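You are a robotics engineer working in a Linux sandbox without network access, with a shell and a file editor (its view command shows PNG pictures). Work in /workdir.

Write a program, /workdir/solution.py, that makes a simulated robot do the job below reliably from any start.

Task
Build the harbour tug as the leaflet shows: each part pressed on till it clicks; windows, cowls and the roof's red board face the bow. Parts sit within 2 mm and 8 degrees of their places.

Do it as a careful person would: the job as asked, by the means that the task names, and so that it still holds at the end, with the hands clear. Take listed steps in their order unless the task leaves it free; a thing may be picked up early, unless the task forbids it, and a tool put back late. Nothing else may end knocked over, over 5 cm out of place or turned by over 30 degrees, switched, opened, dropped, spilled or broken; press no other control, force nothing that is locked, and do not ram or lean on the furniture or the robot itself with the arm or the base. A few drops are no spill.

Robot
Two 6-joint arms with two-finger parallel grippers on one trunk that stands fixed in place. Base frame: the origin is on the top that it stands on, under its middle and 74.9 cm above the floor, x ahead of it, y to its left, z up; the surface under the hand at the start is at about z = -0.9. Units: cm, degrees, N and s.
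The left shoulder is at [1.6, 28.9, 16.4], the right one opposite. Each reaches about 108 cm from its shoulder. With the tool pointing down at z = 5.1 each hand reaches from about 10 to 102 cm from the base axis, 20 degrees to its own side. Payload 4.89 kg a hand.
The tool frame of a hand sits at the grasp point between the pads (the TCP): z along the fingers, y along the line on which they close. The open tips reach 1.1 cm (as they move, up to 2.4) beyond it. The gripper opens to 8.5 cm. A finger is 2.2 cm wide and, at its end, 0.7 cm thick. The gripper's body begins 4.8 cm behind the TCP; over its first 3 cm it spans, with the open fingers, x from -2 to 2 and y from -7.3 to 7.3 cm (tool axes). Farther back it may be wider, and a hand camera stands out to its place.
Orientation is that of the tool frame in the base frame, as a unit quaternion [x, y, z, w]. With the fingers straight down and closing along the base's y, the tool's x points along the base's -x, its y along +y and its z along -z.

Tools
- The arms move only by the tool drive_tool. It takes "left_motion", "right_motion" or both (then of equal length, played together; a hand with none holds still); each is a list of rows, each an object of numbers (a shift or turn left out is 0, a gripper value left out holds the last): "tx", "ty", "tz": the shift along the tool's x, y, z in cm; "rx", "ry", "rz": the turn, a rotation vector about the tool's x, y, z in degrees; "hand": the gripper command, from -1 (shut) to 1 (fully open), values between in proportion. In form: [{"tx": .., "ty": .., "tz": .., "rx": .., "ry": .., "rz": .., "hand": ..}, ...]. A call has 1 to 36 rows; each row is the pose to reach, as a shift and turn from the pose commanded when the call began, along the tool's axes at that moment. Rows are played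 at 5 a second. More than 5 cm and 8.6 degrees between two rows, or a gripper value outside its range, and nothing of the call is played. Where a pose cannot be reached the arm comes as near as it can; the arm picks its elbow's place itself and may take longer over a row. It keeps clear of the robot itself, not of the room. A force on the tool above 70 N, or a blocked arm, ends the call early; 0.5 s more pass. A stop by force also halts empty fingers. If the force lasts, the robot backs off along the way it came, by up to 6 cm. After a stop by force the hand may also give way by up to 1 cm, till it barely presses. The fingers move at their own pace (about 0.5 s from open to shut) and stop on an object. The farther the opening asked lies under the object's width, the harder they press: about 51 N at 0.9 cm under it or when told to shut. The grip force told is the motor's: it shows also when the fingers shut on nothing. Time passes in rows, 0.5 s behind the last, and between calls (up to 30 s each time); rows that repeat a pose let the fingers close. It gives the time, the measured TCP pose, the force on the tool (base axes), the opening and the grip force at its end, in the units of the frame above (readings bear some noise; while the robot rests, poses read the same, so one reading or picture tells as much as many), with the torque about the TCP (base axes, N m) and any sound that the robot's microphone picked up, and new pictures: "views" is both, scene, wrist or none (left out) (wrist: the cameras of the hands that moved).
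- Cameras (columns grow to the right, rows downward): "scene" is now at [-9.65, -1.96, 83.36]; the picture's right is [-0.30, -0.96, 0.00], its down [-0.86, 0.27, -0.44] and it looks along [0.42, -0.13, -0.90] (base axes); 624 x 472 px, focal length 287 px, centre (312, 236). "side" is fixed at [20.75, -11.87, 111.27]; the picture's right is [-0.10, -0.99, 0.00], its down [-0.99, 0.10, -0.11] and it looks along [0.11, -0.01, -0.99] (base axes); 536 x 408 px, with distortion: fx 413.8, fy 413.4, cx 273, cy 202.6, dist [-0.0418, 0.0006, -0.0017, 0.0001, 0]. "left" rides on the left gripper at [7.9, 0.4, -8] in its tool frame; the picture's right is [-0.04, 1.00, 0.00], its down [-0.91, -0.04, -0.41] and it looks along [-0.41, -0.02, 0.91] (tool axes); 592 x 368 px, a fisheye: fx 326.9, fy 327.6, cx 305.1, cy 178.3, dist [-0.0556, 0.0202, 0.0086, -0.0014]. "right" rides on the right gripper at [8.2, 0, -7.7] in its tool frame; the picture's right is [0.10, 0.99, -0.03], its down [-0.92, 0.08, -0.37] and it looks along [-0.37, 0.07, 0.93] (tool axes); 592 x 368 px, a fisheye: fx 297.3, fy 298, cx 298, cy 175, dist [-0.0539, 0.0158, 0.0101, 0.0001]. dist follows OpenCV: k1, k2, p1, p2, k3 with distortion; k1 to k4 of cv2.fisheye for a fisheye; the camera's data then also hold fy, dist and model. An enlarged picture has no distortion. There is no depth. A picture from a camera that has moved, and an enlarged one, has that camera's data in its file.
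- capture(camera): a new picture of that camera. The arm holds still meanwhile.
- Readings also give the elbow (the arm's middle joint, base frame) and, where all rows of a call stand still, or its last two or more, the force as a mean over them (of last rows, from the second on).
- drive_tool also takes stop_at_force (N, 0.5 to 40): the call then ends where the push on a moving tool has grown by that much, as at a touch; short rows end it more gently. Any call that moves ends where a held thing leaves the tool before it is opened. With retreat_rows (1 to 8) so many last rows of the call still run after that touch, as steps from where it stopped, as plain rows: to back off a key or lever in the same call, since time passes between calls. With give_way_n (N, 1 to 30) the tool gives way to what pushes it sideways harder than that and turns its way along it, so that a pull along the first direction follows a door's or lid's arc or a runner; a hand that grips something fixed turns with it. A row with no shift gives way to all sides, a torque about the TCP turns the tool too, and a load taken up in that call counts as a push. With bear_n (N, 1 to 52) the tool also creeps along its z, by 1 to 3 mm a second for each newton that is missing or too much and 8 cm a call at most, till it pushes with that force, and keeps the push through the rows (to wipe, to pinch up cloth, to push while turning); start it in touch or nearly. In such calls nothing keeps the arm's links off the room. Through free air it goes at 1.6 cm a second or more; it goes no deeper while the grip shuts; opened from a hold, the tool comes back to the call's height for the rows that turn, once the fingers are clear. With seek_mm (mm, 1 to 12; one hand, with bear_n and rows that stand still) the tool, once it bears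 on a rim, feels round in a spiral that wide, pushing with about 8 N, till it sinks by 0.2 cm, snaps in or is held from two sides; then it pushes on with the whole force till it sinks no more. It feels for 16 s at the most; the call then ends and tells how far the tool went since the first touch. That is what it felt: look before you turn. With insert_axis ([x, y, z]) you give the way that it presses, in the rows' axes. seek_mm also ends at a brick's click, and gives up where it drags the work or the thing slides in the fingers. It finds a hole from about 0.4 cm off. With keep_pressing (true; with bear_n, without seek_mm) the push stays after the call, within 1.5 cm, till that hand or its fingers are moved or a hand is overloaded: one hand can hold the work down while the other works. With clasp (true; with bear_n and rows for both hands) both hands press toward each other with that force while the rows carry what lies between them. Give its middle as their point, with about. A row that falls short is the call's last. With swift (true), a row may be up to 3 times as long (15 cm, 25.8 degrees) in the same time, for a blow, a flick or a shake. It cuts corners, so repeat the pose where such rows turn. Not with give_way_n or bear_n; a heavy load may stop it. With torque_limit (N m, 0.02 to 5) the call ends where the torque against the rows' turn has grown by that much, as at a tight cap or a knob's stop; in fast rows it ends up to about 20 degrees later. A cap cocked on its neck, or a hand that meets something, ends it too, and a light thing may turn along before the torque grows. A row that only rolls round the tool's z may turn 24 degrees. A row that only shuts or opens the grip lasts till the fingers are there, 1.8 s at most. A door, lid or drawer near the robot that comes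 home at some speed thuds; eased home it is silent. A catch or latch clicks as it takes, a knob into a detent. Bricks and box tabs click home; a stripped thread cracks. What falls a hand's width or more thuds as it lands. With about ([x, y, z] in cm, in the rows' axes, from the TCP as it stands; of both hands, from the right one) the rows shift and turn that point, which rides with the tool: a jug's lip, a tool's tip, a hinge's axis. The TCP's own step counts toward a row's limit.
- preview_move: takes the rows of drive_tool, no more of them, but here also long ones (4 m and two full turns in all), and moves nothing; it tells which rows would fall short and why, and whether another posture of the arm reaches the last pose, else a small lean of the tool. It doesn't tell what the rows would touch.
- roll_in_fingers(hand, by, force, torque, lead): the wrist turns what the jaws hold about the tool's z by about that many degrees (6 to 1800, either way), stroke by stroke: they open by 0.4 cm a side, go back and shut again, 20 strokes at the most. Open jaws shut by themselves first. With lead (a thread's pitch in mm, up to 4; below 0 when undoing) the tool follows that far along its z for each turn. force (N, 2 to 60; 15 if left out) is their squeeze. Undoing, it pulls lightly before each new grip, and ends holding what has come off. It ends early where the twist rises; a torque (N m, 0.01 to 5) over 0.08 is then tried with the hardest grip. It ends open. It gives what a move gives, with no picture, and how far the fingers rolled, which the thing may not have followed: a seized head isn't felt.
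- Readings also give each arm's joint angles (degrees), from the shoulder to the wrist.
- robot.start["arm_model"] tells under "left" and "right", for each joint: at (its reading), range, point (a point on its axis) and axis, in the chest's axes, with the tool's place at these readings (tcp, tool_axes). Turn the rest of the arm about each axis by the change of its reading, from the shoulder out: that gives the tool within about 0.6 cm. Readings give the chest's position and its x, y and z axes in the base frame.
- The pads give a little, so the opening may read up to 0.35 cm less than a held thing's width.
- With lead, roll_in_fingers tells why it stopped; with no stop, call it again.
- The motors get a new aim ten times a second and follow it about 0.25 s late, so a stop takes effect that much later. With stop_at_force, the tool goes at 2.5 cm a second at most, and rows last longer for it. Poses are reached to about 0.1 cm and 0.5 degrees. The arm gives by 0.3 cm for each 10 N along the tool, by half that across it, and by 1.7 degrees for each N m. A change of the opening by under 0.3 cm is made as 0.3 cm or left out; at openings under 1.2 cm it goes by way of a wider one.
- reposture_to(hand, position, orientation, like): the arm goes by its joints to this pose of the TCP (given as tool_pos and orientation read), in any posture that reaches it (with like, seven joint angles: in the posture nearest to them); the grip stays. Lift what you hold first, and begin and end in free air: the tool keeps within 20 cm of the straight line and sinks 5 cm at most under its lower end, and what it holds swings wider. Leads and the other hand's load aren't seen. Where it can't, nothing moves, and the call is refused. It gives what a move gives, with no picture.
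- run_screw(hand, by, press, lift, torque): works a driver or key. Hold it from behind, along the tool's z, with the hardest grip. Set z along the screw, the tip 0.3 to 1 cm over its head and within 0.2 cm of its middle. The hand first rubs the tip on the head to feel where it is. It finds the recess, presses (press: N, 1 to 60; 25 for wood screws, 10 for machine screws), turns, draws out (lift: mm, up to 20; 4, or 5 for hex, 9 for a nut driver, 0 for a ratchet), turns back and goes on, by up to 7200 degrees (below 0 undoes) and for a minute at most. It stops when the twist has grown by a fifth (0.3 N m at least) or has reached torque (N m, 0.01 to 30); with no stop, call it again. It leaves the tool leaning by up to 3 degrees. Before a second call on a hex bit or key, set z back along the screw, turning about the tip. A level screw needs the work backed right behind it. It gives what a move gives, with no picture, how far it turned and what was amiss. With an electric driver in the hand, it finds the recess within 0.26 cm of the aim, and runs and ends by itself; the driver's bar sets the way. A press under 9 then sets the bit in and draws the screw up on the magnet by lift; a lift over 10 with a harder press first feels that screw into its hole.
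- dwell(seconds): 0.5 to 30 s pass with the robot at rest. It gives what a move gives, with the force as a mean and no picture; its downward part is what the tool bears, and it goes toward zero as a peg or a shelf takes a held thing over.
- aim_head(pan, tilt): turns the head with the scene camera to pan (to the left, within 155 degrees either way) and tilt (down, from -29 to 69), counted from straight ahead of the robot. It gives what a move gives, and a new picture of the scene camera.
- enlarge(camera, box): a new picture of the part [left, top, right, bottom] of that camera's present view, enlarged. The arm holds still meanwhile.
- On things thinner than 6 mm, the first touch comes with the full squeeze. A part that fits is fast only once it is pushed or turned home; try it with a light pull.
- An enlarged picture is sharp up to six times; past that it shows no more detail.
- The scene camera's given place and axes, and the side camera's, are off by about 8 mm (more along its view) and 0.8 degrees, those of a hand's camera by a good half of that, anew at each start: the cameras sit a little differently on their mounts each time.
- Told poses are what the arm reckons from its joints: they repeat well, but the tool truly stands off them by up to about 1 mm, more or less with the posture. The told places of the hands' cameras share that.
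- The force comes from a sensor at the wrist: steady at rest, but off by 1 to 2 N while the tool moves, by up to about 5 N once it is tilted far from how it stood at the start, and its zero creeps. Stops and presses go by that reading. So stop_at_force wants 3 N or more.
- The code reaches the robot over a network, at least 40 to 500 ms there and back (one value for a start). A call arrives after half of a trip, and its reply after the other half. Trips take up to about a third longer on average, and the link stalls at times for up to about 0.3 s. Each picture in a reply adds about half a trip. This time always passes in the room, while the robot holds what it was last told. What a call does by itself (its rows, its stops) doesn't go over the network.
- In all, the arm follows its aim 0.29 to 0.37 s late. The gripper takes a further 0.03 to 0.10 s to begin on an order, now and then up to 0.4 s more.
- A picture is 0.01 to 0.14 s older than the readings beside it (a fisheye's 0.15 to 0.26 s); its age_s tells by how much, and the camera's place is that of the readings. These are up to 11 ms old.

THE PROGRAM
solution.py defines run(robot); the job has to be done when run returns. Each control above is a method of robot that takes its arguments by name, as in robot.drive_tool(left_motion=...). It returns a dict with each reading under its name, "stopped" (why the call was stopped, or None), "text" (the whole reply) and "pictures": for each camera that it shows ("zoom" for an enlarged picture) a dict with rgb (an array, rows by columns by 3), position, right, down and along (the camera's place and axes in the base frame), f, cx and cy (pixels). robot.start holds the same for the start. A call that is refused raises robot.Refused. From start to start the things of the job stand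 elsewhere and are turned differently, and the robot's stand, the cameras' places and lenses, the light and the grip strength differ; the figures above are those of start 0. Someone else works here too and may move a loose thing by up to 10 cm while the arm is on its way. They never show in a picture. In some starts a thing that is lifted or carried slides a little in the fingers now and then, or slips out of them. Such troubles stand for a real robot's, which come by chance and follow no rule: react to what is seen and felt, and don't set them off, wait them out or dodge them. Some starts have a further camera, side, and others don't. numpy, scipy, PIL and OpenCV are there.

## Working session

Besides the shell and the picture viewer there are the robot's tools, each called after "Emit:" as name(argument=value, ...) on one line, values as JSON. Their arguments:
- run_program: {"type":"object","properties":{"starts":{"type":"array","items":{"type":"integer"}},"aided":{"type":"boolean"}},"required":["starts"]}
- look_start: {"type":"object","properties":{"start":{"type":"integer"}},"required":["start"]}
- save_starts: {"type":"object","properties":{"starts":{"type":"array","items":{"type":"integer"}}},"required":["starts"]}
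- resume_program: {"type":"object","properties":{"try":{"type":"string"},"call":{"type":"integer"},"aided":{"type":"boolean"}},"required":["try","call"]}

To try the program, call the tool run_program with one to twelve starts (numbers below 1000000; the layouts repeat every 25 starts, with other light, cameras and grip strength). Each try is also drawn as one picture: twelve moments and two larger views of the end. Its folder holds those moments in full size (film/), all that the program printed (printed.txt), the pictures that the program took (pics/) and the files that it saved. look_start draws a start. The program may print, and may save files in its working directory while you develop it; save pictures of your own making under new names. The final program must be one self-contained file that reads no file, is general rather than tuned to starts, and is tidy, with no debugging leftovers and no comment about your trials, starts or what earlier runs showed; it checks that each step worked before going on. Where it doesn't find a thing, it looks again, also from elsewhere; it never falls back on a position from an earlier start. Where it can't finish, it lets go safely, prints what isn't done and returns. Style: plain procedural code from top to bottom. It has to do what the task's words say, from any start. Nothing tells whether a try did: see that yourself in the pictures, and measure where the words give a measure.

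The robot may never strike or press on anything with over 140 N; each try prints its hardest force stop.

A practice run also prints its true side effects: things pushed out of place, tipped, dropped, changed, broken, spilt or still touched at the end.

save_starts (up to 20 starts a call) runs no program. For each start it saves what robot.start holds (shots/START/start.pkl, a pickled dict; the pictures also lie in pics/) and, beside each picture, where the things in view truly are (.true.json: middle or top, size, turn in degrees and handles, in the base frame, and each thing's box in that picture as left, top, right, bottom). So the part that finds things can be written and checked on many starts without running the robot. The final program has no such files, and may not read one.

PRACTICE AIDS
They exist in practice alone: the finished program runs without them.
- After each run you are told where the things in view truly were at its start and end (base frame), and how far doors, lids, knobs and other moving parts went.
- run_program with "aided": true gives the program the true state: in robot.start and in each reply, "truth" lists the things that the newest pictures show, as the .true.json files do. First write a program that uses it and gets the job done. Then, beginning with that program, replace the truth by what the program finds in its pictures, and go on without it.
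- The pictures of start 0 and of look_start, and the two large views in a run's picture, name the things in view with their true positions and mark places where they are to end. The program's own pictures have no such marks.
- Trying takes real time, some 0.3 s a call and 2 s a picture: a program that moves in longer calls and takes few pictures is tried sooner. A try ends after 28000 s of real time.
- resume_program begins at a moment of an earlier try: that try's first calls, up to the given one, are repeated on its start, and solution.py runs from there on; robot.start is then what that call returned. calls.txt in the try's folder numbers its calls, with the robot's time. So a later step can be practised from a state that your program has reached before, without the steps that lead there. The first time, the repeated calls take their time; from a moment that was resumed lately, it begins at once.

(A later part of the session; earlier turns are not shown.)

```bash
cd /workdir && cat mk.sh mkx.py x2.py x3.py x1.py xs.py dev0.py dev1.py dev2.py; ls runs | tail -20
```

```text
#!/bin/bash
cd /workdir; (echo "import os; os.environ['OMP_NUM_THREADS']=os.environ['OPENBLAS_NUM_THREADS']='1'"; cat src/[a-z]_*.py dev0.py dev1.py $@) > solution.py; python -m py_compile solution.py && python -m pyflakes solution.py 2>/dev/null | head
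# usage: mkx.py RUN photo_n script.py : solution.py for resume_program, with the world as it was at that photo
import sys,pickle,base64,zlib,subprocess
D=pickle.load(open('runs/%s/log.pkl'%sys.argv[1],'rb')); v=D.pop('log')[int(sys.argv[2])]
D.update(hull=v['hull'],loose=v['loose'],hints=[],tried=[],rest=v['rest'],daring=0,trail={'left':[],'right':[]},held=None,dropped=None,clicks=v['filled'])
for s,f in zip(D['seats'],v['done']): s.filled=f
open('/tmp/x.py','w').write('''
import base64,zlib
STATE=%r
def run(robot):
    vars(world).update(pickle.loads(zlib.decompress(base64.b64decode(STATE)))); world.robot=Spy(robot); world.reading=robot.start
    world.robot.start=dict(robot.start,pictures={h:robot.capture(camera=h)['pictures'][h] for h in SIDE})
    model_boat(); build_kit()
    try: experiment()
    except Exception: P(traceback.format_exc())
    dump()
'''%base64.b64encode(zlib.compress(pickle.dumps(D)))+open(sys.argv[3]).read())
subprocess.run(['./mk.sh','/tmp/x.py'])
def feel(k,forces=()):
    seat=world.seat=world.seats[k]; hand,T=hover_to_press(seat,'left'); P('FEEL',seat.kind)
    if not approach(hand,shift(-.45*Z)@T,1.4):
        a=tool(hand)
        for n in (4,*forces,4): bear_down(hand,n,a)
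    slide(hand,shift(HOVER*Z)@T)
def experiment():
    world.seats[18].filled=True; world.loose=[p for p in world.loose if p.kind!='mast']; model_boat(); world.pops=1; world.clicks=19; world.missing_clicks=0
    world.seat=world.seats[18]
    mend(world.seats[18],'left'); P('MISSING',world.missing_clicks)
    feel(18,(15,20,25,30,35)); mend(world.seats[18],'left'); P('MISSING',world.missing_clicks)
    feel(18,PRESS_FORCES); mend(world.seats[18],'left'); P('MISSING',world.missing_clicks)
    fill(world.seats[19]); P('MISSING',world.missing_clicks)
    feel(19,(15,20,25,30,35)); mend(world.seats[19],'left'); P('MISSING',world.missing_clicks)
    feel(16,(15,25))
def loose(): return world.clicks<clicks_due()
def feel(k,forces=(),until=None,wig=0):
    seat=world.seat=world.seats[k]; hand,T=hover_to_press(seat,'left'); P('FEEL',seat.kind,wig)
    if not approach(hand,shift(-.45*Z)@T,1.4):
        a=tool(hand); bear_down(hand,4,a)
        for i,n in enumerate(forces):
            if until and until(): break
            bear_down(hand,n,shift(wig*spot(turn(Z,90*i),X))@a)
        bear_down(hand,4,a)
    slide(hand,shift(HOVER*Z)@T)
def experiment():
    world.seats[18].filled=True; world.loose=[p for p in world.loose if p.kind!='mast']; model_boat(); world.pops=1; world.clicks=19; world.missing_clicks=0
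    world.seat=world.seats[18]; fast=lambda:not loose()
    for i in range(8):
        P('--- round',i)
        if i%2==0:
            feel(10,(10,15,20,25,30),fast)
            if loose(): feel(17,PRESS_FORCES,fast)
        else:
            feel(17,(28,)*9,fast,.1)
        for k in range(3):
            if loose(): feel(17,(45,)*9,fast,.1)
        if loose(): P('STUCK'); continue
        track_hull('left')
        if i==0: fill(world.seats[19])
        feel(19,(15,20,25,30,35,41),loose)
def feel(k,forces=()):
    seat=world.seat=world.seats[k]; hand,T=hover_to_press(seat,'right'); P('FEEL',seat.kind)
    if not approach(hand,shift(-.45*Z)@T,1.4):
        a=tool(hand)
        for n in (4,*forces,4): bear_down(hand,n,a)
    slide(hand,shift(HOVER*Z)@T)
def truth():
    r=world.robot.capture(camera='scene'); P([(t['name'],t['centre'],t.get('tilt'),t.get('foot_top_z')) for t in r['truth'] if t['name'] in('deckhouse','wheelhouse','wheelhouse roof')])
def experiment():
    world.seats[16].filled=True; world.loose=[p for p in world.loose if p.kind!='roof']; model_boat()
    try: truth()
    except Exception as e: P(e)
    feel(10); feel(15,(15,24,33,42)); feel(10); feel(16)
    feel(16,(20,24,28,32,36,40,44,48,52)); feel(10); feel(15,(15,24,33,42)); feel(16)
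import sys,re
nums=lambda s:[float(x) for x in re.findall(r'-?\d+\.?\d*',s)]
for l in open('runs/%s/out.txt'%sys.argv[1]):
    l=l.rstrip()
    if l.startswith(('PRESSGOAL','GOAL')): pg=nums(l)
    elif l.startswith(' #'):
        m=re.match(r' #(\d+) \S+ (\S+) . \d+ (\[.*?\]) F (\[.*?\]) w (\S+)(.*)',l); p=nums(m.group(3)); F=nums(m.group(4)); x=m.group(6)
        if 'bear_down' in m.group(2): print(' %d@%d'%(round(100*(p[2]-pg[2])),F[2])+('(%d,%d)'%(round(F[0]),round(F[1])) if '-l' in sys.argv else ''),end='')
        if 'heard' in x: print('<%s>'%x.split('heard: ')[1][:20],end='')
    elif not l.startswith(('photo','   fit')): print('\n'+l[:400],end='')
import pickle,time,sys
np.set_printoptions(suppress=True,precision=2,linewidth=250)
OUT=[]; LOG=[]
def P(*a):
    if not OUT: OUT.append(open('out.txt','w'))
    print(*a,file=OUT[0],flush=True)
def stack():
    f=sys._getframe(2); n=[]
    while f:
        if f.f_code.co_name not in ('run','<module>','drive','wrapped','_run_code','_run_module_code','run_path','_run_module_as_main'): n.append(f.f_code.co_name)
        f=f.f_back
    return '<'.join(n[:3])
class Spy:
    def __init__(s,r): s.r=r; s.start=r.start; s.Refused=r.Refused; s.n=0
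    def __getattr__(s,name):
        def call(**k):
            r=getattr(s.r,name)(**k); s.n+=1
            if name=='preview_move' and 'short' in r['text']: P(' PREVIEW',r['text'][:200])
            if name=='drive_tool':
                h='left' if 'left_motion' in k else 'right'
                extra=[l.replace("the force on the tool changed by as much as was asked; the commanded pose now lies on the row's line, as far along as the tool got",'FORCE') for l in r['text'].split('\n') if not l.startswith(('left_','right_','chest','head','time_s','left joints','right joints','stops so far'))]
                P(' #%d'%s.n,r['time_s'],stack(),h[0],len(k[h+'_motion']),r[h+'_tool_pos'],'F',r[h+'_force'],'w',r[h+'_width'],*extra)
            return r
        return call
_ph=photograph
def photograph(hand,target,radius):
    v=_ph(hand,target,radius); v.n=len(LOG); d=dict(vars(v)); d.update(blurs={},target=target,tag=stack(),rgb=cv2.imencode('.webp',v.rgb,[cv2.IMWRITE_WEBP_QUALITY,101])[1],q={h:joints(h) for h in SIDE}); LOG.append(d)
    P('photo',v.n,d['tag'],hand,target,v.pose[:3,3],joints(hand).round(),'cpu',round(time.process_time())); return v
def dump():
    pickle.dump(dict(log=LOG,**{k:v for k,v in vars(world).items() if k not in('robot','reading','kit') and not k.endswith('_model')}),open('log.pkl','wb'))


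import traceback
_fe=fit_edges
def fit_edges(model,T,views,slack,reaches,others=()):
    U,s=_fe(model,T,views,slack,reaches,others); c=sys._getframe(1).f_code.co_name
    if c in('take_hold','check_grip','aim_at','press_home','track_hull','find_hull','sight_boat','check_seated'):
        at=model.middle if model not in [] and model is not world.peg_model else world.seat.pose[:3,3]
        P('   fit',c,'boat' if model is world.peg_model else 'part','sup %.2f'%s,'d',spot(U,at)-spot(T,at),'r',rotation_vector(U@inv(T)).round(1))
        LOG[-1].setdefault('fits',[]).append((c,'boat' if model is world.peg_model else next((k for k,m in getattr(world,'kit',{}).items() if m is model),None),T,U,s))
    return U,s
def wrap(name,before=None,after=None):
    f=globals()[name]
    def wrapped(*a,**k):
        if before: before(*a,**k)
        try: r=f(*a,**k)
        except Trouble as e:
            if not hasattr(e,'said'): e.said=1; P('!! TROUBLE',name,e)
            raise
        if after: after(r,*a,**k)
        return r
    globals()[name]=wrapped
def show_plan(tag):
    def f(pl,part,*a,**k):
        if not pl: P('PLAN',tag,'none',part.kind,part.middle,part.pose[2,:3]); return
        a,b=pl.source@pl.grasp,pl.target@pl.grasp
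        P('PLAN',tag,part.kind,part.middle,'up',part.pose[2,:3],'%s %d/%d%s c%.1f play %.1f slant %.1f w %.2f'%(pl.hand[0],angle(a[:3,2],-Z),angle(b[:3,2],-Z),'v' if b[2,0]<-.1 else '',pl.cost,pl.play,pl.slant,pl.width),'from',a[:3,3],'to',b[:3,3])
    return f
def seat_start(seat): world.seat=seat; P('=====SEAT',[s is seat for s in world.seats].index(True),seat.kind,'call',world.robot.n,'cpu',round(time.process_time()))
wrap('fill',seat_start)
wrap('plan_fitting',None,show_plan('fit')); wrap('plan_detour',None,show_plan('detour'))
wrap('inspect',None,lambda r,p,*a:P('INSPECT',p.kind,p.middle,'->',[(f.kind,f.middle,round(f.support,2),round(float(f.votes),2)) for f in r]))
wrap('survey',None,lambda r,t:P('SURVEY',len(world.loose),[(p.kind[:5],*p.middle[:2].round().astype(int).tolist(),int(100*p.belief)) for p in sorted(world.loose,key=lambda p:p.kind)]))
wrap('scan',None,lambda r,t:P('SCAN',t,[(p.kind[:5],*p.middle[:2].round().astype(int).tolist(),int(100*p.belief)) for p in world.loose if apart(p.middle,t)<18],'HINTS',[(p.kind[:5],*p.middle[:2].round().astype(int).tolist(),int(100*p.votes)) for p in world.hints if apart(p.middle,t)<18]))
wrap('set_on_peg',lambda home:P('GOAL',(home@inv(world.held.pose))[:3,3]))
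wrap('touch_down',None,lambda r,h,g,s:P('TOUCH',round(r[2]-g[2,3],2),r[:2]-g[:2,3],g[:2,3]))
wrap('park',None,lambda r,h,s=None:P('PARK',h,s,world.rest[h]))
wrap('track_hull',lambda h:setattr(world,'h0',world.hull),lambda r,h:P('HULL',(world.hull-world.h0)[:2,3],rotation_vector(world.hull@inv(world.h0))[2].round(2)))
wrap('hover_to_press',None,lambda r,*a:P('PRESSGOAL',r[1][:3,3]))
wrap('window_match',None,lambda r,*a:P('WINDOWS',r))
wrap('calibrate',None,lambda r:P('CAL',world.hull[:3,3],rotation_vector(world.hull),world.scale))
for n in('drive','relay','pick_up','aim_at','press_home','recover','lay_down','carry_to','locate'): wrap(n)
def _note(v,*a): LOG[-1].update(hull=world.hull,filled=sum(s.filled for s in world.seats),held=world.held and dict(vars(world.held)),loose=[Record(**vars(p)) for p in world.loose],rest=dict(world.rest),done=[s.filled for s in world.seats])
wrap('photograph',None,_note)
def proof():
    try:
        t=spot(world.hull,(1,0,4)); eye=spot(world.hull,(24,0,22)); hand=nearer_hand(eye)
        fake=[Record(pose=shift(spot(world.hull,(23*np.cos(a),23*np.sin(a),24))),tool=np.eye(4)) for a in np.radians([70,110,150,180,-70,-110,-150])]
        v=look(hand,t,9.5,29,49,fake); cv2.imwrite('proof.jpg',v.rgb[...,::-1]); use('left'); use('right')
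    except Exception as e: P('no proof',e)
_run=run
def run(robot):
    try:
        _run(Spy(robot))
        if world.seats and world.seats[10].filled: proof()
    except Exception: P(traceback.format_exc()); raise
    finally:
        P('END cpu',round(time.process_time())); dump()
wrap('press_home',lambda seat,*a:P('PRESS',seat.kind) if seat.filled else None)
wrap('ease_up',lambda seat:P('EASE',seat.kind))
# drop injector
import os
_drive=drive; RNG=np.random.default_rng(); DROPS={}
def drive(hand,path,width=None,**o):
    st=stack()
    if world.held and width is None and DROPS.get(id(world.seat),0)<2 and len(path)>5 and ((st.startswith('travel<aim_at') and RNG.random()<.2) or (o.get('stop_at_force')==8 and RNG.random()<.35)):
        k=RNG.integers(len(path)//2 if not o else 1,len(path)); _drive(hand,path[:k],**o); w=opening(hand); P('INJECT',st,k,len(path))
        _drive(hand,[tool(hand)]*2,w+.7); _drive(hand,[shift(1.5*Z)@tool(hand)]*2); _drive(hand,[tool(hand)]*3,0); return False
    return _drive(hand,path,width,**o)
_fill=fill
def fill(seat):
    try: _fill(seat)
    except GiveUp as e:
        P('!! TROUBLE GIVEUP',e); print('GIVEUP',e)
        if seat.kind in('deckhouse','hatch','wheelhouse','roof','smokestack'): raise
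022_start102
022_start103
023_start100
023_start101
024_start100
024_start101
024_start103
024_start106
025_start103
026_start104
026_start105
026_start108
026_start109
026_start110
026_start112
026_start114
026_start115
027_start108
028_start100
029_start100
```

```bash
cd /workdir && cat src/c_kit.py src/g_room.py src/h_move.py
```

```text
def round_socket(r):
    return turned('hole', [(r, -.012), (r, .05)])


def square_socket(hx, hy):
    return block('hole', hx, hy, -.012, .05)


def side_light(colour):
    return turned(colour, [(.66, 0), (.66, 1.83)]) + turned('brass', [(.69, 1.83), (.69, 1.98), (.19, 2.33)])


PEG, CHAMFER = .59, .125
DECK_HEIGHT, BOARD_HEIGHT = 4.1, .9
HULL_PEGS = (pair(round_peg(.34, -16.33, 1.86, 0)) + round_peg(.34, 15.81, 0, 0)
             + square_peg(.98, 1.96, -12.41, 0, 0) + square_peg(.88, 1.76, -8, 0, 0)
             + pair(square_peg(.88, .35, -2.33, 4.41, 0)) + square_peg(6.37, 2.06, 2.08, 0, 0)
             + square_peg(.54, 1.28, 12.27, 0, 0))
PLINTH = block('brown', 20.3, 7.62, -DECK_HEIGHT, -2.93, .09) + block('water', 19.76, 7.05, -2.93, -2.58, .09)
RAIL = np.array([(-18.28, 0), (-18, 1.67), (-17, 3.32), (-16, 4.18), (-15, 4.69), (-13.5, 5.11), (-12, 5.34),
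                 (-8, 5.57), (0, 5.67), (4, 5.57), (7, 5.34), (10, 4.83), (12, 4.28), (14, 3.5), (16, 2.44),
                 (17.5, 1.31), (18.25, .55), (18.38, 0)])
RAIL_HEIGHT, RAIL_WIDTH = .61, .34

# Per kind of part: its solids, the marks that are painted on them, and in how many ways it fits its
# peg (0 for a round part).
KIT = {
    'bollard': (turned('black', [(.66, 0), (.66, 1.77)]) + turned('black', [(.78, 1.77), (.78, 2.1), (.48, 2.25)]),
                round_socket(.38), 0),
    'life raft': (block('slate', 1.26, .73, 0, .86) + turned('white', [(.71, -1.36), (.71, 1.36)], 'x', (0, 0, 1.55)),
                  pair(turned('red', [(.73, .61), (.73, .77)], 'x', (0, 0, 1.55)), (-1, 1, 1))
                  + square_socket(.93, .42), 2),
    'windlass': (block('red', .98, 1.7, 0, .92) + cheeks('red', [(.92, .92), (.66, 2.2), (.35, 2.42)], 1.32, 1.7)
                 + turned('black', [(.54, -1.32), (.54, 1.32)], 'y', (0, 0, 1.71)),
                 square_socket(.59, 1.32), 2),
    'hatch': (block('slate', 1.55, 2.53, 0, 1.27) + square_peg(.39, 1.27, 0, 0, 1.27),
              pair(block('black', .11, 2.37, 1, 1.31, 1.27), (-1, 1, 1)) + square_socket(1.04, 2.02), 2),
    'winch': (block('green', 1.36, 2.24, 0, .95) + cheeks('green', [(1.28, .95), (1, 2.73), (.63, 3.02)], 1.86, 2.24)
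              + turned('rope', [(.8, -1.86), (.8, 1.86)], 'y', (0, 0, 1.98)),
              square_socket(.94, 1.82), 2),
    'lifeboat': (block('brown', .75, 1.64, 0, .73) + block('orange', .02, 2.91, 1.6, 1.94)
                 + mirrored('orange', [(0, 2.32, 2.25), (0, 2.95, 1.94), (.74, 2.06, 1.94), (1.06, .78, 1.94),
                                       (0, 2.79, 1.15), (.69, 1.96, 1.15), (1, .75, 1.15), (0, 2.18, .73)]),
                 square_socket(.43, 1.33), 2),
    'deckhouse': (block('white', 7.34, 2.73, 0, 2.74) + pair(block('white', 1.26, 1.1, 2.36, 2.74, 4.31, 3.79))
                  + square_peg(1.57, 1.57, 4.51, 0, 2.74) + round_peg(.88, -1.18, 0, 2.74)
                  + pair(square_peg(.35, .35, -5.69, 1.76, 2.74)) + pair(round_peg(.34, 4.31, 4.02, 2.74)),
                  pair(block('brown', .5, .02, .02, 2.17, .34, 2.73)) + square_socket(6.43, 2.12), 1),
    'cowl': (block('white', .62, .62, 0, 1.35) + turned('white', [(.47, 1.35), (.47, 2.7)])
             + turned('white', [(.25, -.6), (.56, -.31), (.63, .2), (.72, .58)], 'x', (0, 0, 3.04)),
             turned('red', [(.63, .55), (.63, .63)], 'x', (0, 0, 3.04)) + square_socket(.41, .41), 1),
    'red light': (side_light('red'), round_socket(.39), 0),
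    'green light': (side_light('lime'), round_socket(.39), 0),
    'wheelhouse': (block('teak', 2.14, 2.14, 0, 2.74) + square_peg(1.57, 1.57, 0, 0, 2.74),
                   pair(block('glass', .5, .02, 1.21, 2.27, 1.37, 2.14) + block('glass', .5, .02, 1.21, 2.27, 0, 2.14)
                        + block('glass', .02, .5, 1.21, 2.27, 2.14, 1.24))
                   + block('glass', .02, .5, 1.21, 2.27, 2.14) + square_socket(1.63, 1.63), 1),
    'smokestack': (turned('yellow', [(1.46, 0), (1.46, 3.91)]) + round_peg(.78, 0, 0, 3.91),
                   turned('red', [(1.48, 2.55), (1.48, 3.32)]) + round_socket(.95), 0),
    'roof': (block('white', 2.54, 2.54, 0, 1.08) + square_peg(.34, .34, -1.47, 0, 1.08) + round_peg(.34, 1.47, 0, 1.08),
             block('red', .24, 2.25, .03, 1.1, 2.32) + square_socket(1.63, 1.63), 1),
    'crown': (turned('black', [(1.57, 0), (1.57, 1.26)]), turned('black', [(1.09, 1), (1.09, 1.28)]) + round_socket(.85), 0),
    'beacon': (turned('slate', [(.7, 0), (.7, 1.27)]) + turned('amber', [(.61, 1.27), (.6, 1.87), (.38, 2.25)]),
               round_socket(.41), 0),
    'mast': (block('yellow', .62, .62, 0, 1.53) + turned('yellow', [(.35, 1.53), (.18, 7.61)], sides=12)
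             + turned('yellow', [(.3, 2), (.3, 3.6)], sides=12)
             + turned('brass', [(.24, 7.61), (.24, 8.05), (.17, 8.13)], sides=12)
             + turned('yellow', [(.12, -1.76), (.12, 1.76)], 'y', (0, 0, 5.66), 12),
             square_socket(.41, .41), 2),
}

# The leaflet's steps: each part, what it stands on, and its place there.
LEAFLET = [
    [('bollard', 'hull', (-16.33, 1.86, 0)), ('bollard', 'hull', (-16.33, -1.86, 0)), ('bollard', 'hull', (15.81, 0, 0))],
    [('life raft', 'hull', (-2.33, 4.41, 0)), ('life raft', 'hull', (-2.33, -4.41, 0))],
    [('windlass', 'hull', (12.27, 0, 0)), ('hatch', 'hull', (-12.41, 0, 0))],
    [('winch', 'hull', (-8, 0, 0)), ('lifeboat', 'hatch', (0, 0, 1.27))],
    [('deckhouse', 'hull', (2.08, 0, 0))],
    [('cowl', 'deckhouse', (-5.69, 1.76, 2.74)), ('cowl', 'deckhouse', (-5.69, -1.76, 2.74))],
    [('red light', 'deckhouse', (4.31, 4.02, 2.74)), ('green light', 'deckhouse', (4.31, -4.02, 2.74))],
    [('wheelhouse', 'deckhouse', (4.51, 0, 2.74)), ('smokestack', 'deckhouse', (-1.18, 0, 2.74))],
    [('roof', 'wheelhouse', (0, 0, 2.74)), ('crown', 'smokestack', (0, 0, 3.91))],
    [('mast', 'roof', (-1.47, 0, 1.08)), ('beacon', 'roof', (1.47, 0, 1.08))],
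]


# ---------------------------------------------------------------- models

def hull_solids():
    """The hull without its pegs: plinth, body and rail."""
    line = np.c_[RAIL, np.zeros(len(RAIL))]
    out = np.cross(Z, unit(np.gradient(line, axis=0))) * RAIL_WIDTH / 2
    out[[0, -1]] = -X * RAIL_WIDTH / 2, X * RAIL_WIDTH / 2
    posts = np.stack([line + side * out + height * Z for side in (1, -1) for height in (0, RAIL_HEIGHT)], 1)
    rail = pair([('white', posts[k:k + 2].reshape(-1, 3)) for k in range(len(line) - 1)])
    outline = np.vstack([line, line * (1, -1, 1)])
    body = [('black', np.vstack([outline - .05 * Z, outline * .9 - 2.6 * Z])), ('deck', np.vstack([outline, outline - .1 * Z]))]
    return PLINTH + body + rail


def hull_boxes():
    line = np.c_[RAIL, np.full(len(RAIL), (RAIL_HEIGHT - 2.6) / 2)]
    sides = [bar(a * mirror, b * mirror, Z, (RAIL_HEIGHT + 2.6) / 2, RAIL_WIDTH / 2 + .03)
             for a, b in zip(line, line[1:]) for mirror in ((1, 1, 1), (1, -1, 1))]
    deck = [box((a[0], -(a[1] + b[1]) / 2, -2.6), (b[0], (a[1] + b[1]) / 2, 0)) for a, b in zip(line, line[1:])]
    rest = [box(points.min(0), points.max(0)) for _, points in PLINTH + HULL_PEGS]
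    return pose(np.eye(3) * world.scale, np.zeros(3)) @ np.array(sides + deck + rest)


TRUNK = np.array([box((-6.5, -6.5, -2), (6.5, 6.5, 16)), box((-14, -4, 16), (4, 4, 90))])
PLATES = np.array([box((BASE_X - 10, m * BASE_Y - 10, -1.5), (BASE_X + 10, m * BASE_Y + 10, 0)) for m in (1, -1)])


def bench_boxes(slack):
    """Table, walls, shelf and its brackets, seen from the hull's place on the bench; slack is the doubt about it."""
    brackets = [bar((44, y, 50), (20, y, 68), Y, 2 + slack, 1.5) for y in (46, -50)]
    return np.array([box((-60, -90, -20), (60, 120, -DECK_HEIGHT * world.scale - BOARD_HEIGHT)),
                     box((43.5, -90, -20), (60, 120, 120)), box((-60, -90, -20), (60, slack - 61, 120)),
                     box((13.5, -90, 64.5), (60, 120, 120))] + brackets)


def leaflet_boxes(left, right):
    """The leaflet and its stand, from the ends of its lower edge."""
    side = unit(left - right)
    back, middle, half = np.cross(side, Z), (left + right) / 2, norm(left - right) / 2 + .5
    return np.array([bar(middle + (1 + behind) * back, middle + 17 * back + 26 * Z, side, half, 1.2) for behind in (0, 5, 10)])


def part_boxes(kind):
    bounds = world.kit[kind].bounds[:len(KIT[kind][0])]
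    return box(bounds[:, 0], bounds[:, 1])


def obstacles(without=None):
    """Boxes round all that the arms have to keep clear of."""
    loose = [grown(part.pose @ part_boxes(part.kind), .1) for part in world.loose if part is not without]
    built = [world.hull @ seat.pose @ part_boxes(seat.kind) for seat in world.seats if seat.filled]
    return np.concatenate([*world.room.values(), world.hull @ world.hull_boxes, *loose, *built])


def clearance(hand, q, load, fixed, far=2.5):
    """How far arm, hand and load stay from everything, for each set of joint angles."""
    gaps = np.full(len(q), -9.)
    k = np.flatnonzero(np.isfinite(q[:, 0]))
    if len(k):
        frames = link_frames(hand, q[k])
        gaps[k] = box_gaps(frames[:, 4], load, fixed, far)
        frames, k = frames[gaps[k] > -1], k[gaps[k] > -1]
    if len(k):
        own = 3 * (self_gaps(hand, frames, load, far / 3) + world.daring)
        gaps[k] = np.min([gaps[k], ball_gaps(ball_middles(hand, frames), fixed, far), own], axis=0)
    return gaps


# ---------------------------------------------------------------- moving

class Trouble(Exception):
    """A step did not go as planned."""


class NoWay(Trouble):
    """The arm cannot get there, and has not moved."""


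class Fast(Trouble):
    """A part does not come off its peg with a light pull."""


class GiveUp(Exception):
    """The job cannot be finished."""


def tool(hand):
    return pose(Rotation.from_quat(world.reading[hand + '_orientation']).as_matrix(), world.reading[hand + '_tool_pos'])


def joints(hand):
    return np.delete(world.reading[hand + '_joint angles'], 2)


def opening(hand):
    return float(np.clip(world.reading[hand + '_width'], 0, FULL_OPENING))


def force(hand):
    return np.array(world.reading[hand + '_force'])


def load_boxes(hand, width=None):
    """The hand, on its way to an opening, with what it holds."""
    boxes = hand_boxes(*sorted((opening(hand), opening(hand) if width is None else width)))
    if world.held and world.held.hand == hand:
        boxes = np.concatenate([boxes, world.held.pose @ part_boxes(world.held.kind)])
    return boxes


def rows_for(start, path):
    """Rows of drive_tool for tool poses, with turns that run on smoothly past half a circle."""
    steps = inv(start) @ path
    turns = rotation_vector(steps)
    for last, vector in zip(turns, turns[1:]):
        vector -= 360 * unit(vector) * (norm(vector - last) > 180)
    return [dict(zip(('tx', 'ty', 'tz', 'rx', 'ry', 'rz'), row)) for row in np.c_[steps[:, :3, 3], turns].tolist()]


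def drive(hand, path, width=None, **options):
    """Plays tool poses, one a row, and tells whether all of them were played."""
    start, path = tool(hand), np.array(path)
    while len(path):
        turns = np.maximum.accumulate(norm(rotation_vector(inv(start) @ path), axis=1))
        rows = rows_for(start, path[turns < 150][:36])
        if width is not None:
            rows[0]['hand'] = float(np.clip(2 * width / FULL_OPENING - 1, -1, 1))
        world.reading = world.robot.drive_tool(**{hand + '_motion': rows}, **options)
        heard = ' '.join(line for line in world.reading['text'].splitlines() if line.startswith('heard'))
        world.clicks += heard.count('snap') + heard.count('click')
        world.pops += heard.count('pop')
        if world.held and opening(world.held.hand) < EMPTY:
            world.dropped, world.held = world.held, None
            raise Trouble(f'the {world.dropped.kind} slipped out of the fingers')
        if world.reading['stopped']:
            return False
        start, path = path[len(rows) - 1], path[len(rows):]
    return True


def line(A, B, step):
    """Poses along the straight way from A to B."""
    vector, way = rotation_vector(inv(A) @ B), B[:3, 3] - A[:3, 3]
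    share = np.linspace(0, 1, int(max(norm(way) / step, norm(vector) / 6)) + 2)[1:]
    return shift(share[:, None] * way) @ A @ turn(unit(vector), share * norm(vector))


def slide(hand, goal, step=1., **options):
    """Moves straight to a pose and lets the arm settle there."""
    return drive(hand, [*line(tool(hand), goal, step), goal], **options)


def is_at(hand, goal, tolerance):
    return norm(tool(hand)[:3, 3] - goal[:3, 3]) < tolerance and norm(rotation_vector(inv(goal) @ tool(hand))) < 3


def leg(hand, a, b):
    """Joint angles along the way from a to b, with the tool about a cm from one to the next."""
    T = tool_at(hand, np.linspace(a, b, 9))
    length = norm(np.diff(T[:, :3, 3], axis=0), axis=1).sum() + np.abs(b - a).max() / 5
    return np.linspace(a, b, int(length / 1.3) + 3)


def find_routes(hand, goal, load, fixed):
    """Yields chains of postures between which the arm can go straight in its joints.

    The plain ones come first; then trees are grown from both ends, and back along the way that the arm came, till they
    meet. The farther from the ends, the more room is kept.
    """
    ends = np.array([joints(hand), goal])
    end_gaps = clearance(hand, ends, load, fixed)
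    if end_gaps[1] < -.2:
        return
    T = tool_at(hand, ends)

    def is_free(q, room):
        U = tool_at(hand, q)
        away = cdist(U[:, :3, 3], T[:, :3, 3])
        needed = np.minimum((np.minimum(.6 * end_gaps, end_gaps) - .1 + .06 * room * away).min(1), room)
        return (clearance(hand, q, load, fixed) >= needed) & ((norm(joints_for(hand, U) - q, axis=1) < 1) | (away[:, 0] < 2))

    def is_open(route, room):
        q = np.vstack([leg(hand, a, b) for a, b in zip(route, route[1:])])
        return bool(is_free(q[::5], room).all() and is_free(q, room).all())

    lifted = [joints_for(hand, shift(height * Z) @ T) for height in (3, 6, 10, 15)]
    for between in [[]] + [[lifted[i][0], lifted[j][1]] for i, j in sorted(product(range(4), repeat=2), key=sum)]:
        route = [ends[0]] + [q for q in between if np.isfinite(q[0])] + [ends[1]]
        if is_open(route, 2):
            yield route
            break
    trees = [[[ends[0]]], [[ends[1]]]]
    for q in world.trail[hand][:-9:-1]:
        if is_open([trees[0][-1][-1], q], 1):
            trees[0].append(trees[0][-1] + [q])
    for step, room in enumerate(np.linspace(2, -.5, 500).clip(.6)):
        tree, mates = trees[step % 2], trees[1 - step % 2]
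        around = ends[0] + RANDOM.random((5, 6)) * (ends[1] - ends[0]) if step % 4 < 2 else tree[RANDOM.integers(len(tree))][-1]
        aims = around + RANDOM.normal(0, min(9 + step / 8, 25), (5, 6))
        aim = aims[np.abs(tool_at(hand, aims)[:, 2, 3] - min(T[:, 2, 3].max() + 3, 30)).argmin()]
        branch = min(tree, key=lambda branch: norm(branch[-1] - aim))
        q = leg(hand, branch[-1], aim)
        count = is_free(q, room).cumprod().sum()
        if count > 2:
            tree.append(branch + [q[count * 3 // 4]])
            mate = min(mates, key=lambda branch: norm(branch[-1] - tree[-1][-1]))
            if is_open([tree[-1][-1], mate[-1]], room):
                route = (tree[-1] + mate[::-1])[::(-1) ** step]
                for k in range(len(route) - 2, 0, -1):
                    if is_open([route[k - 1], route[k + 1]], room):
                        del route[k]
                yield route


def choose_route(hand, goal, load, fixed):
    """A route to a posture. Where it passes near the robot's own body, the robot is asked whether it can follow it."""
    for route in islice(find_routes(hand, goal, load, fixed), 4):
        frames = link_frames(hand, np.vstack([leg(hand, a, b) for a, b in zip(route, route[1:])]))
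        rows = rows_for(tool(hand), frames[np.linspace(1, len(frames) - 1, 20).astype(int), 4])
        if self_gaps(hand, frames, load, 3).min() > 2.5 or 'short' not in world.robot.preview_move(**{hand + '_motion': rows})['text']:
            return route
    raise NoWay('the arm has no free way')


def travel(hand, goal, width=None):
    """Takes the arm through free air to a posture, slowing down at corners and near things."""
    load, fixed, path = load_boxes(hand, width), obstacles(), []
    here, there = clearance(hand, np.array([joints(hand), goal]), load, fixed)
    if width is not None and min(here, there) < .3:
        if here > there:
            drive(hand, [tool(hand)], width)
        travel(hand, goal)
        drive(hand, [tool(hand)], width)
        return
    route = choose_route(hand, goal, load, fixed)
    world.trail[hand] += route[1:]
    for a, b in zip(route, route[1:]):
        q = leg(hand, a, b)
        T = tool_at(hand, q)
        steps = inv(T[:-1]) @ T[1:]
        rows = np.maximum(norm(steps[:, :3, 3], axis=1) / 4.2, norm(rotation_vector(steps), axis=1) / 7.5)
        from_end = np.minimum(rows.cumsum(), rows[::-1].cumsum()[::-1])
        pace = np.minimum(.3 + .5 * from_end, .3 + .3 * clearance(hand, q[1:], load, fixed)).clip(.3, 1)
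        rows = np.r_[0, (rows / pace).cumsum()]
        share = np.interp(np.linspace(0, rows[-1], int(rows[-1]) + 2)[1:], rows, np.linspace(0, 1, len(q)))
        path += list(tool_at(hand, a + share[:, None] * (b - a)))
    if not (drive(hand, path + path[-1:], width) and is_at(hand, path[-1], 1)):
        raise Trouble('the arm was stopped on its way')


def use(hand):
    """Sends the other arm to its resting place."""
    other = OTHER[hand]
    if np.abs(joints(other) - world.rest[other]).max() > 2:
        travel(other, world.rest[other])


def draw_back():
    """Brings both hands from wherever they are to just ahead of their own shoulders."""
    for hand in SIDE:
        x, y, _ = tool(hand)[:3, 3]
        slide(hand, shift(min(36 - x, 0) * X) @ tool(hand), 3)
    for hand in SIDE:
        slide(hand, shift((35, SIDE[hand] * 30, 30)) @ DOWN, 3)
        world.rest[hand] = joints(hand)


def park(hand, shun=None):
    """Moves an arm to rest where it least hinders the other one's work at a point or, if none is given, around the hull."""
    m, other = SIDE[hand], OTHER[hand]
    use(hand)
    places = np.array(list(product(range(18, 46, 3), range(20, 56, 2), [32] if shun is None else (32, 44, 56)))) * (1, m, 1)
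    q = joints_for(hand, shift(places) @ DOWN)
    free = clearance(hand, q, hand_boxes(0, FULL_OPENING), obstacles(), 4) > 3
    ground = np.array(list(product((15, 30, 45), (0, m * 15), [5])) if shun is None else [shun])
    work = joints_for(other, shift(np.vstack([ground, ground + 15 * Z])) @ DOWN)
    work = work[np.isfinite(work[:, 0])]
    if free.any() and len(work):
        air = ball_middles(other, link_frames(other, work)).reshape(-1, 3)
        own = np.concatenate([ball_middles(hand, link_frames(hand, q[free]))[:, 4:], places[free, None] + 5 * CORNERS + 5 * Z], 1)
        crowding = [np.log(np.exp(-cdist(points, air) / 5).sum()) for points in own]
        goal = q[free][(crowding + .02 * places[free, 2]).argmin()]
        travel(hand, goal)
        world.rest[hand] = goal
```

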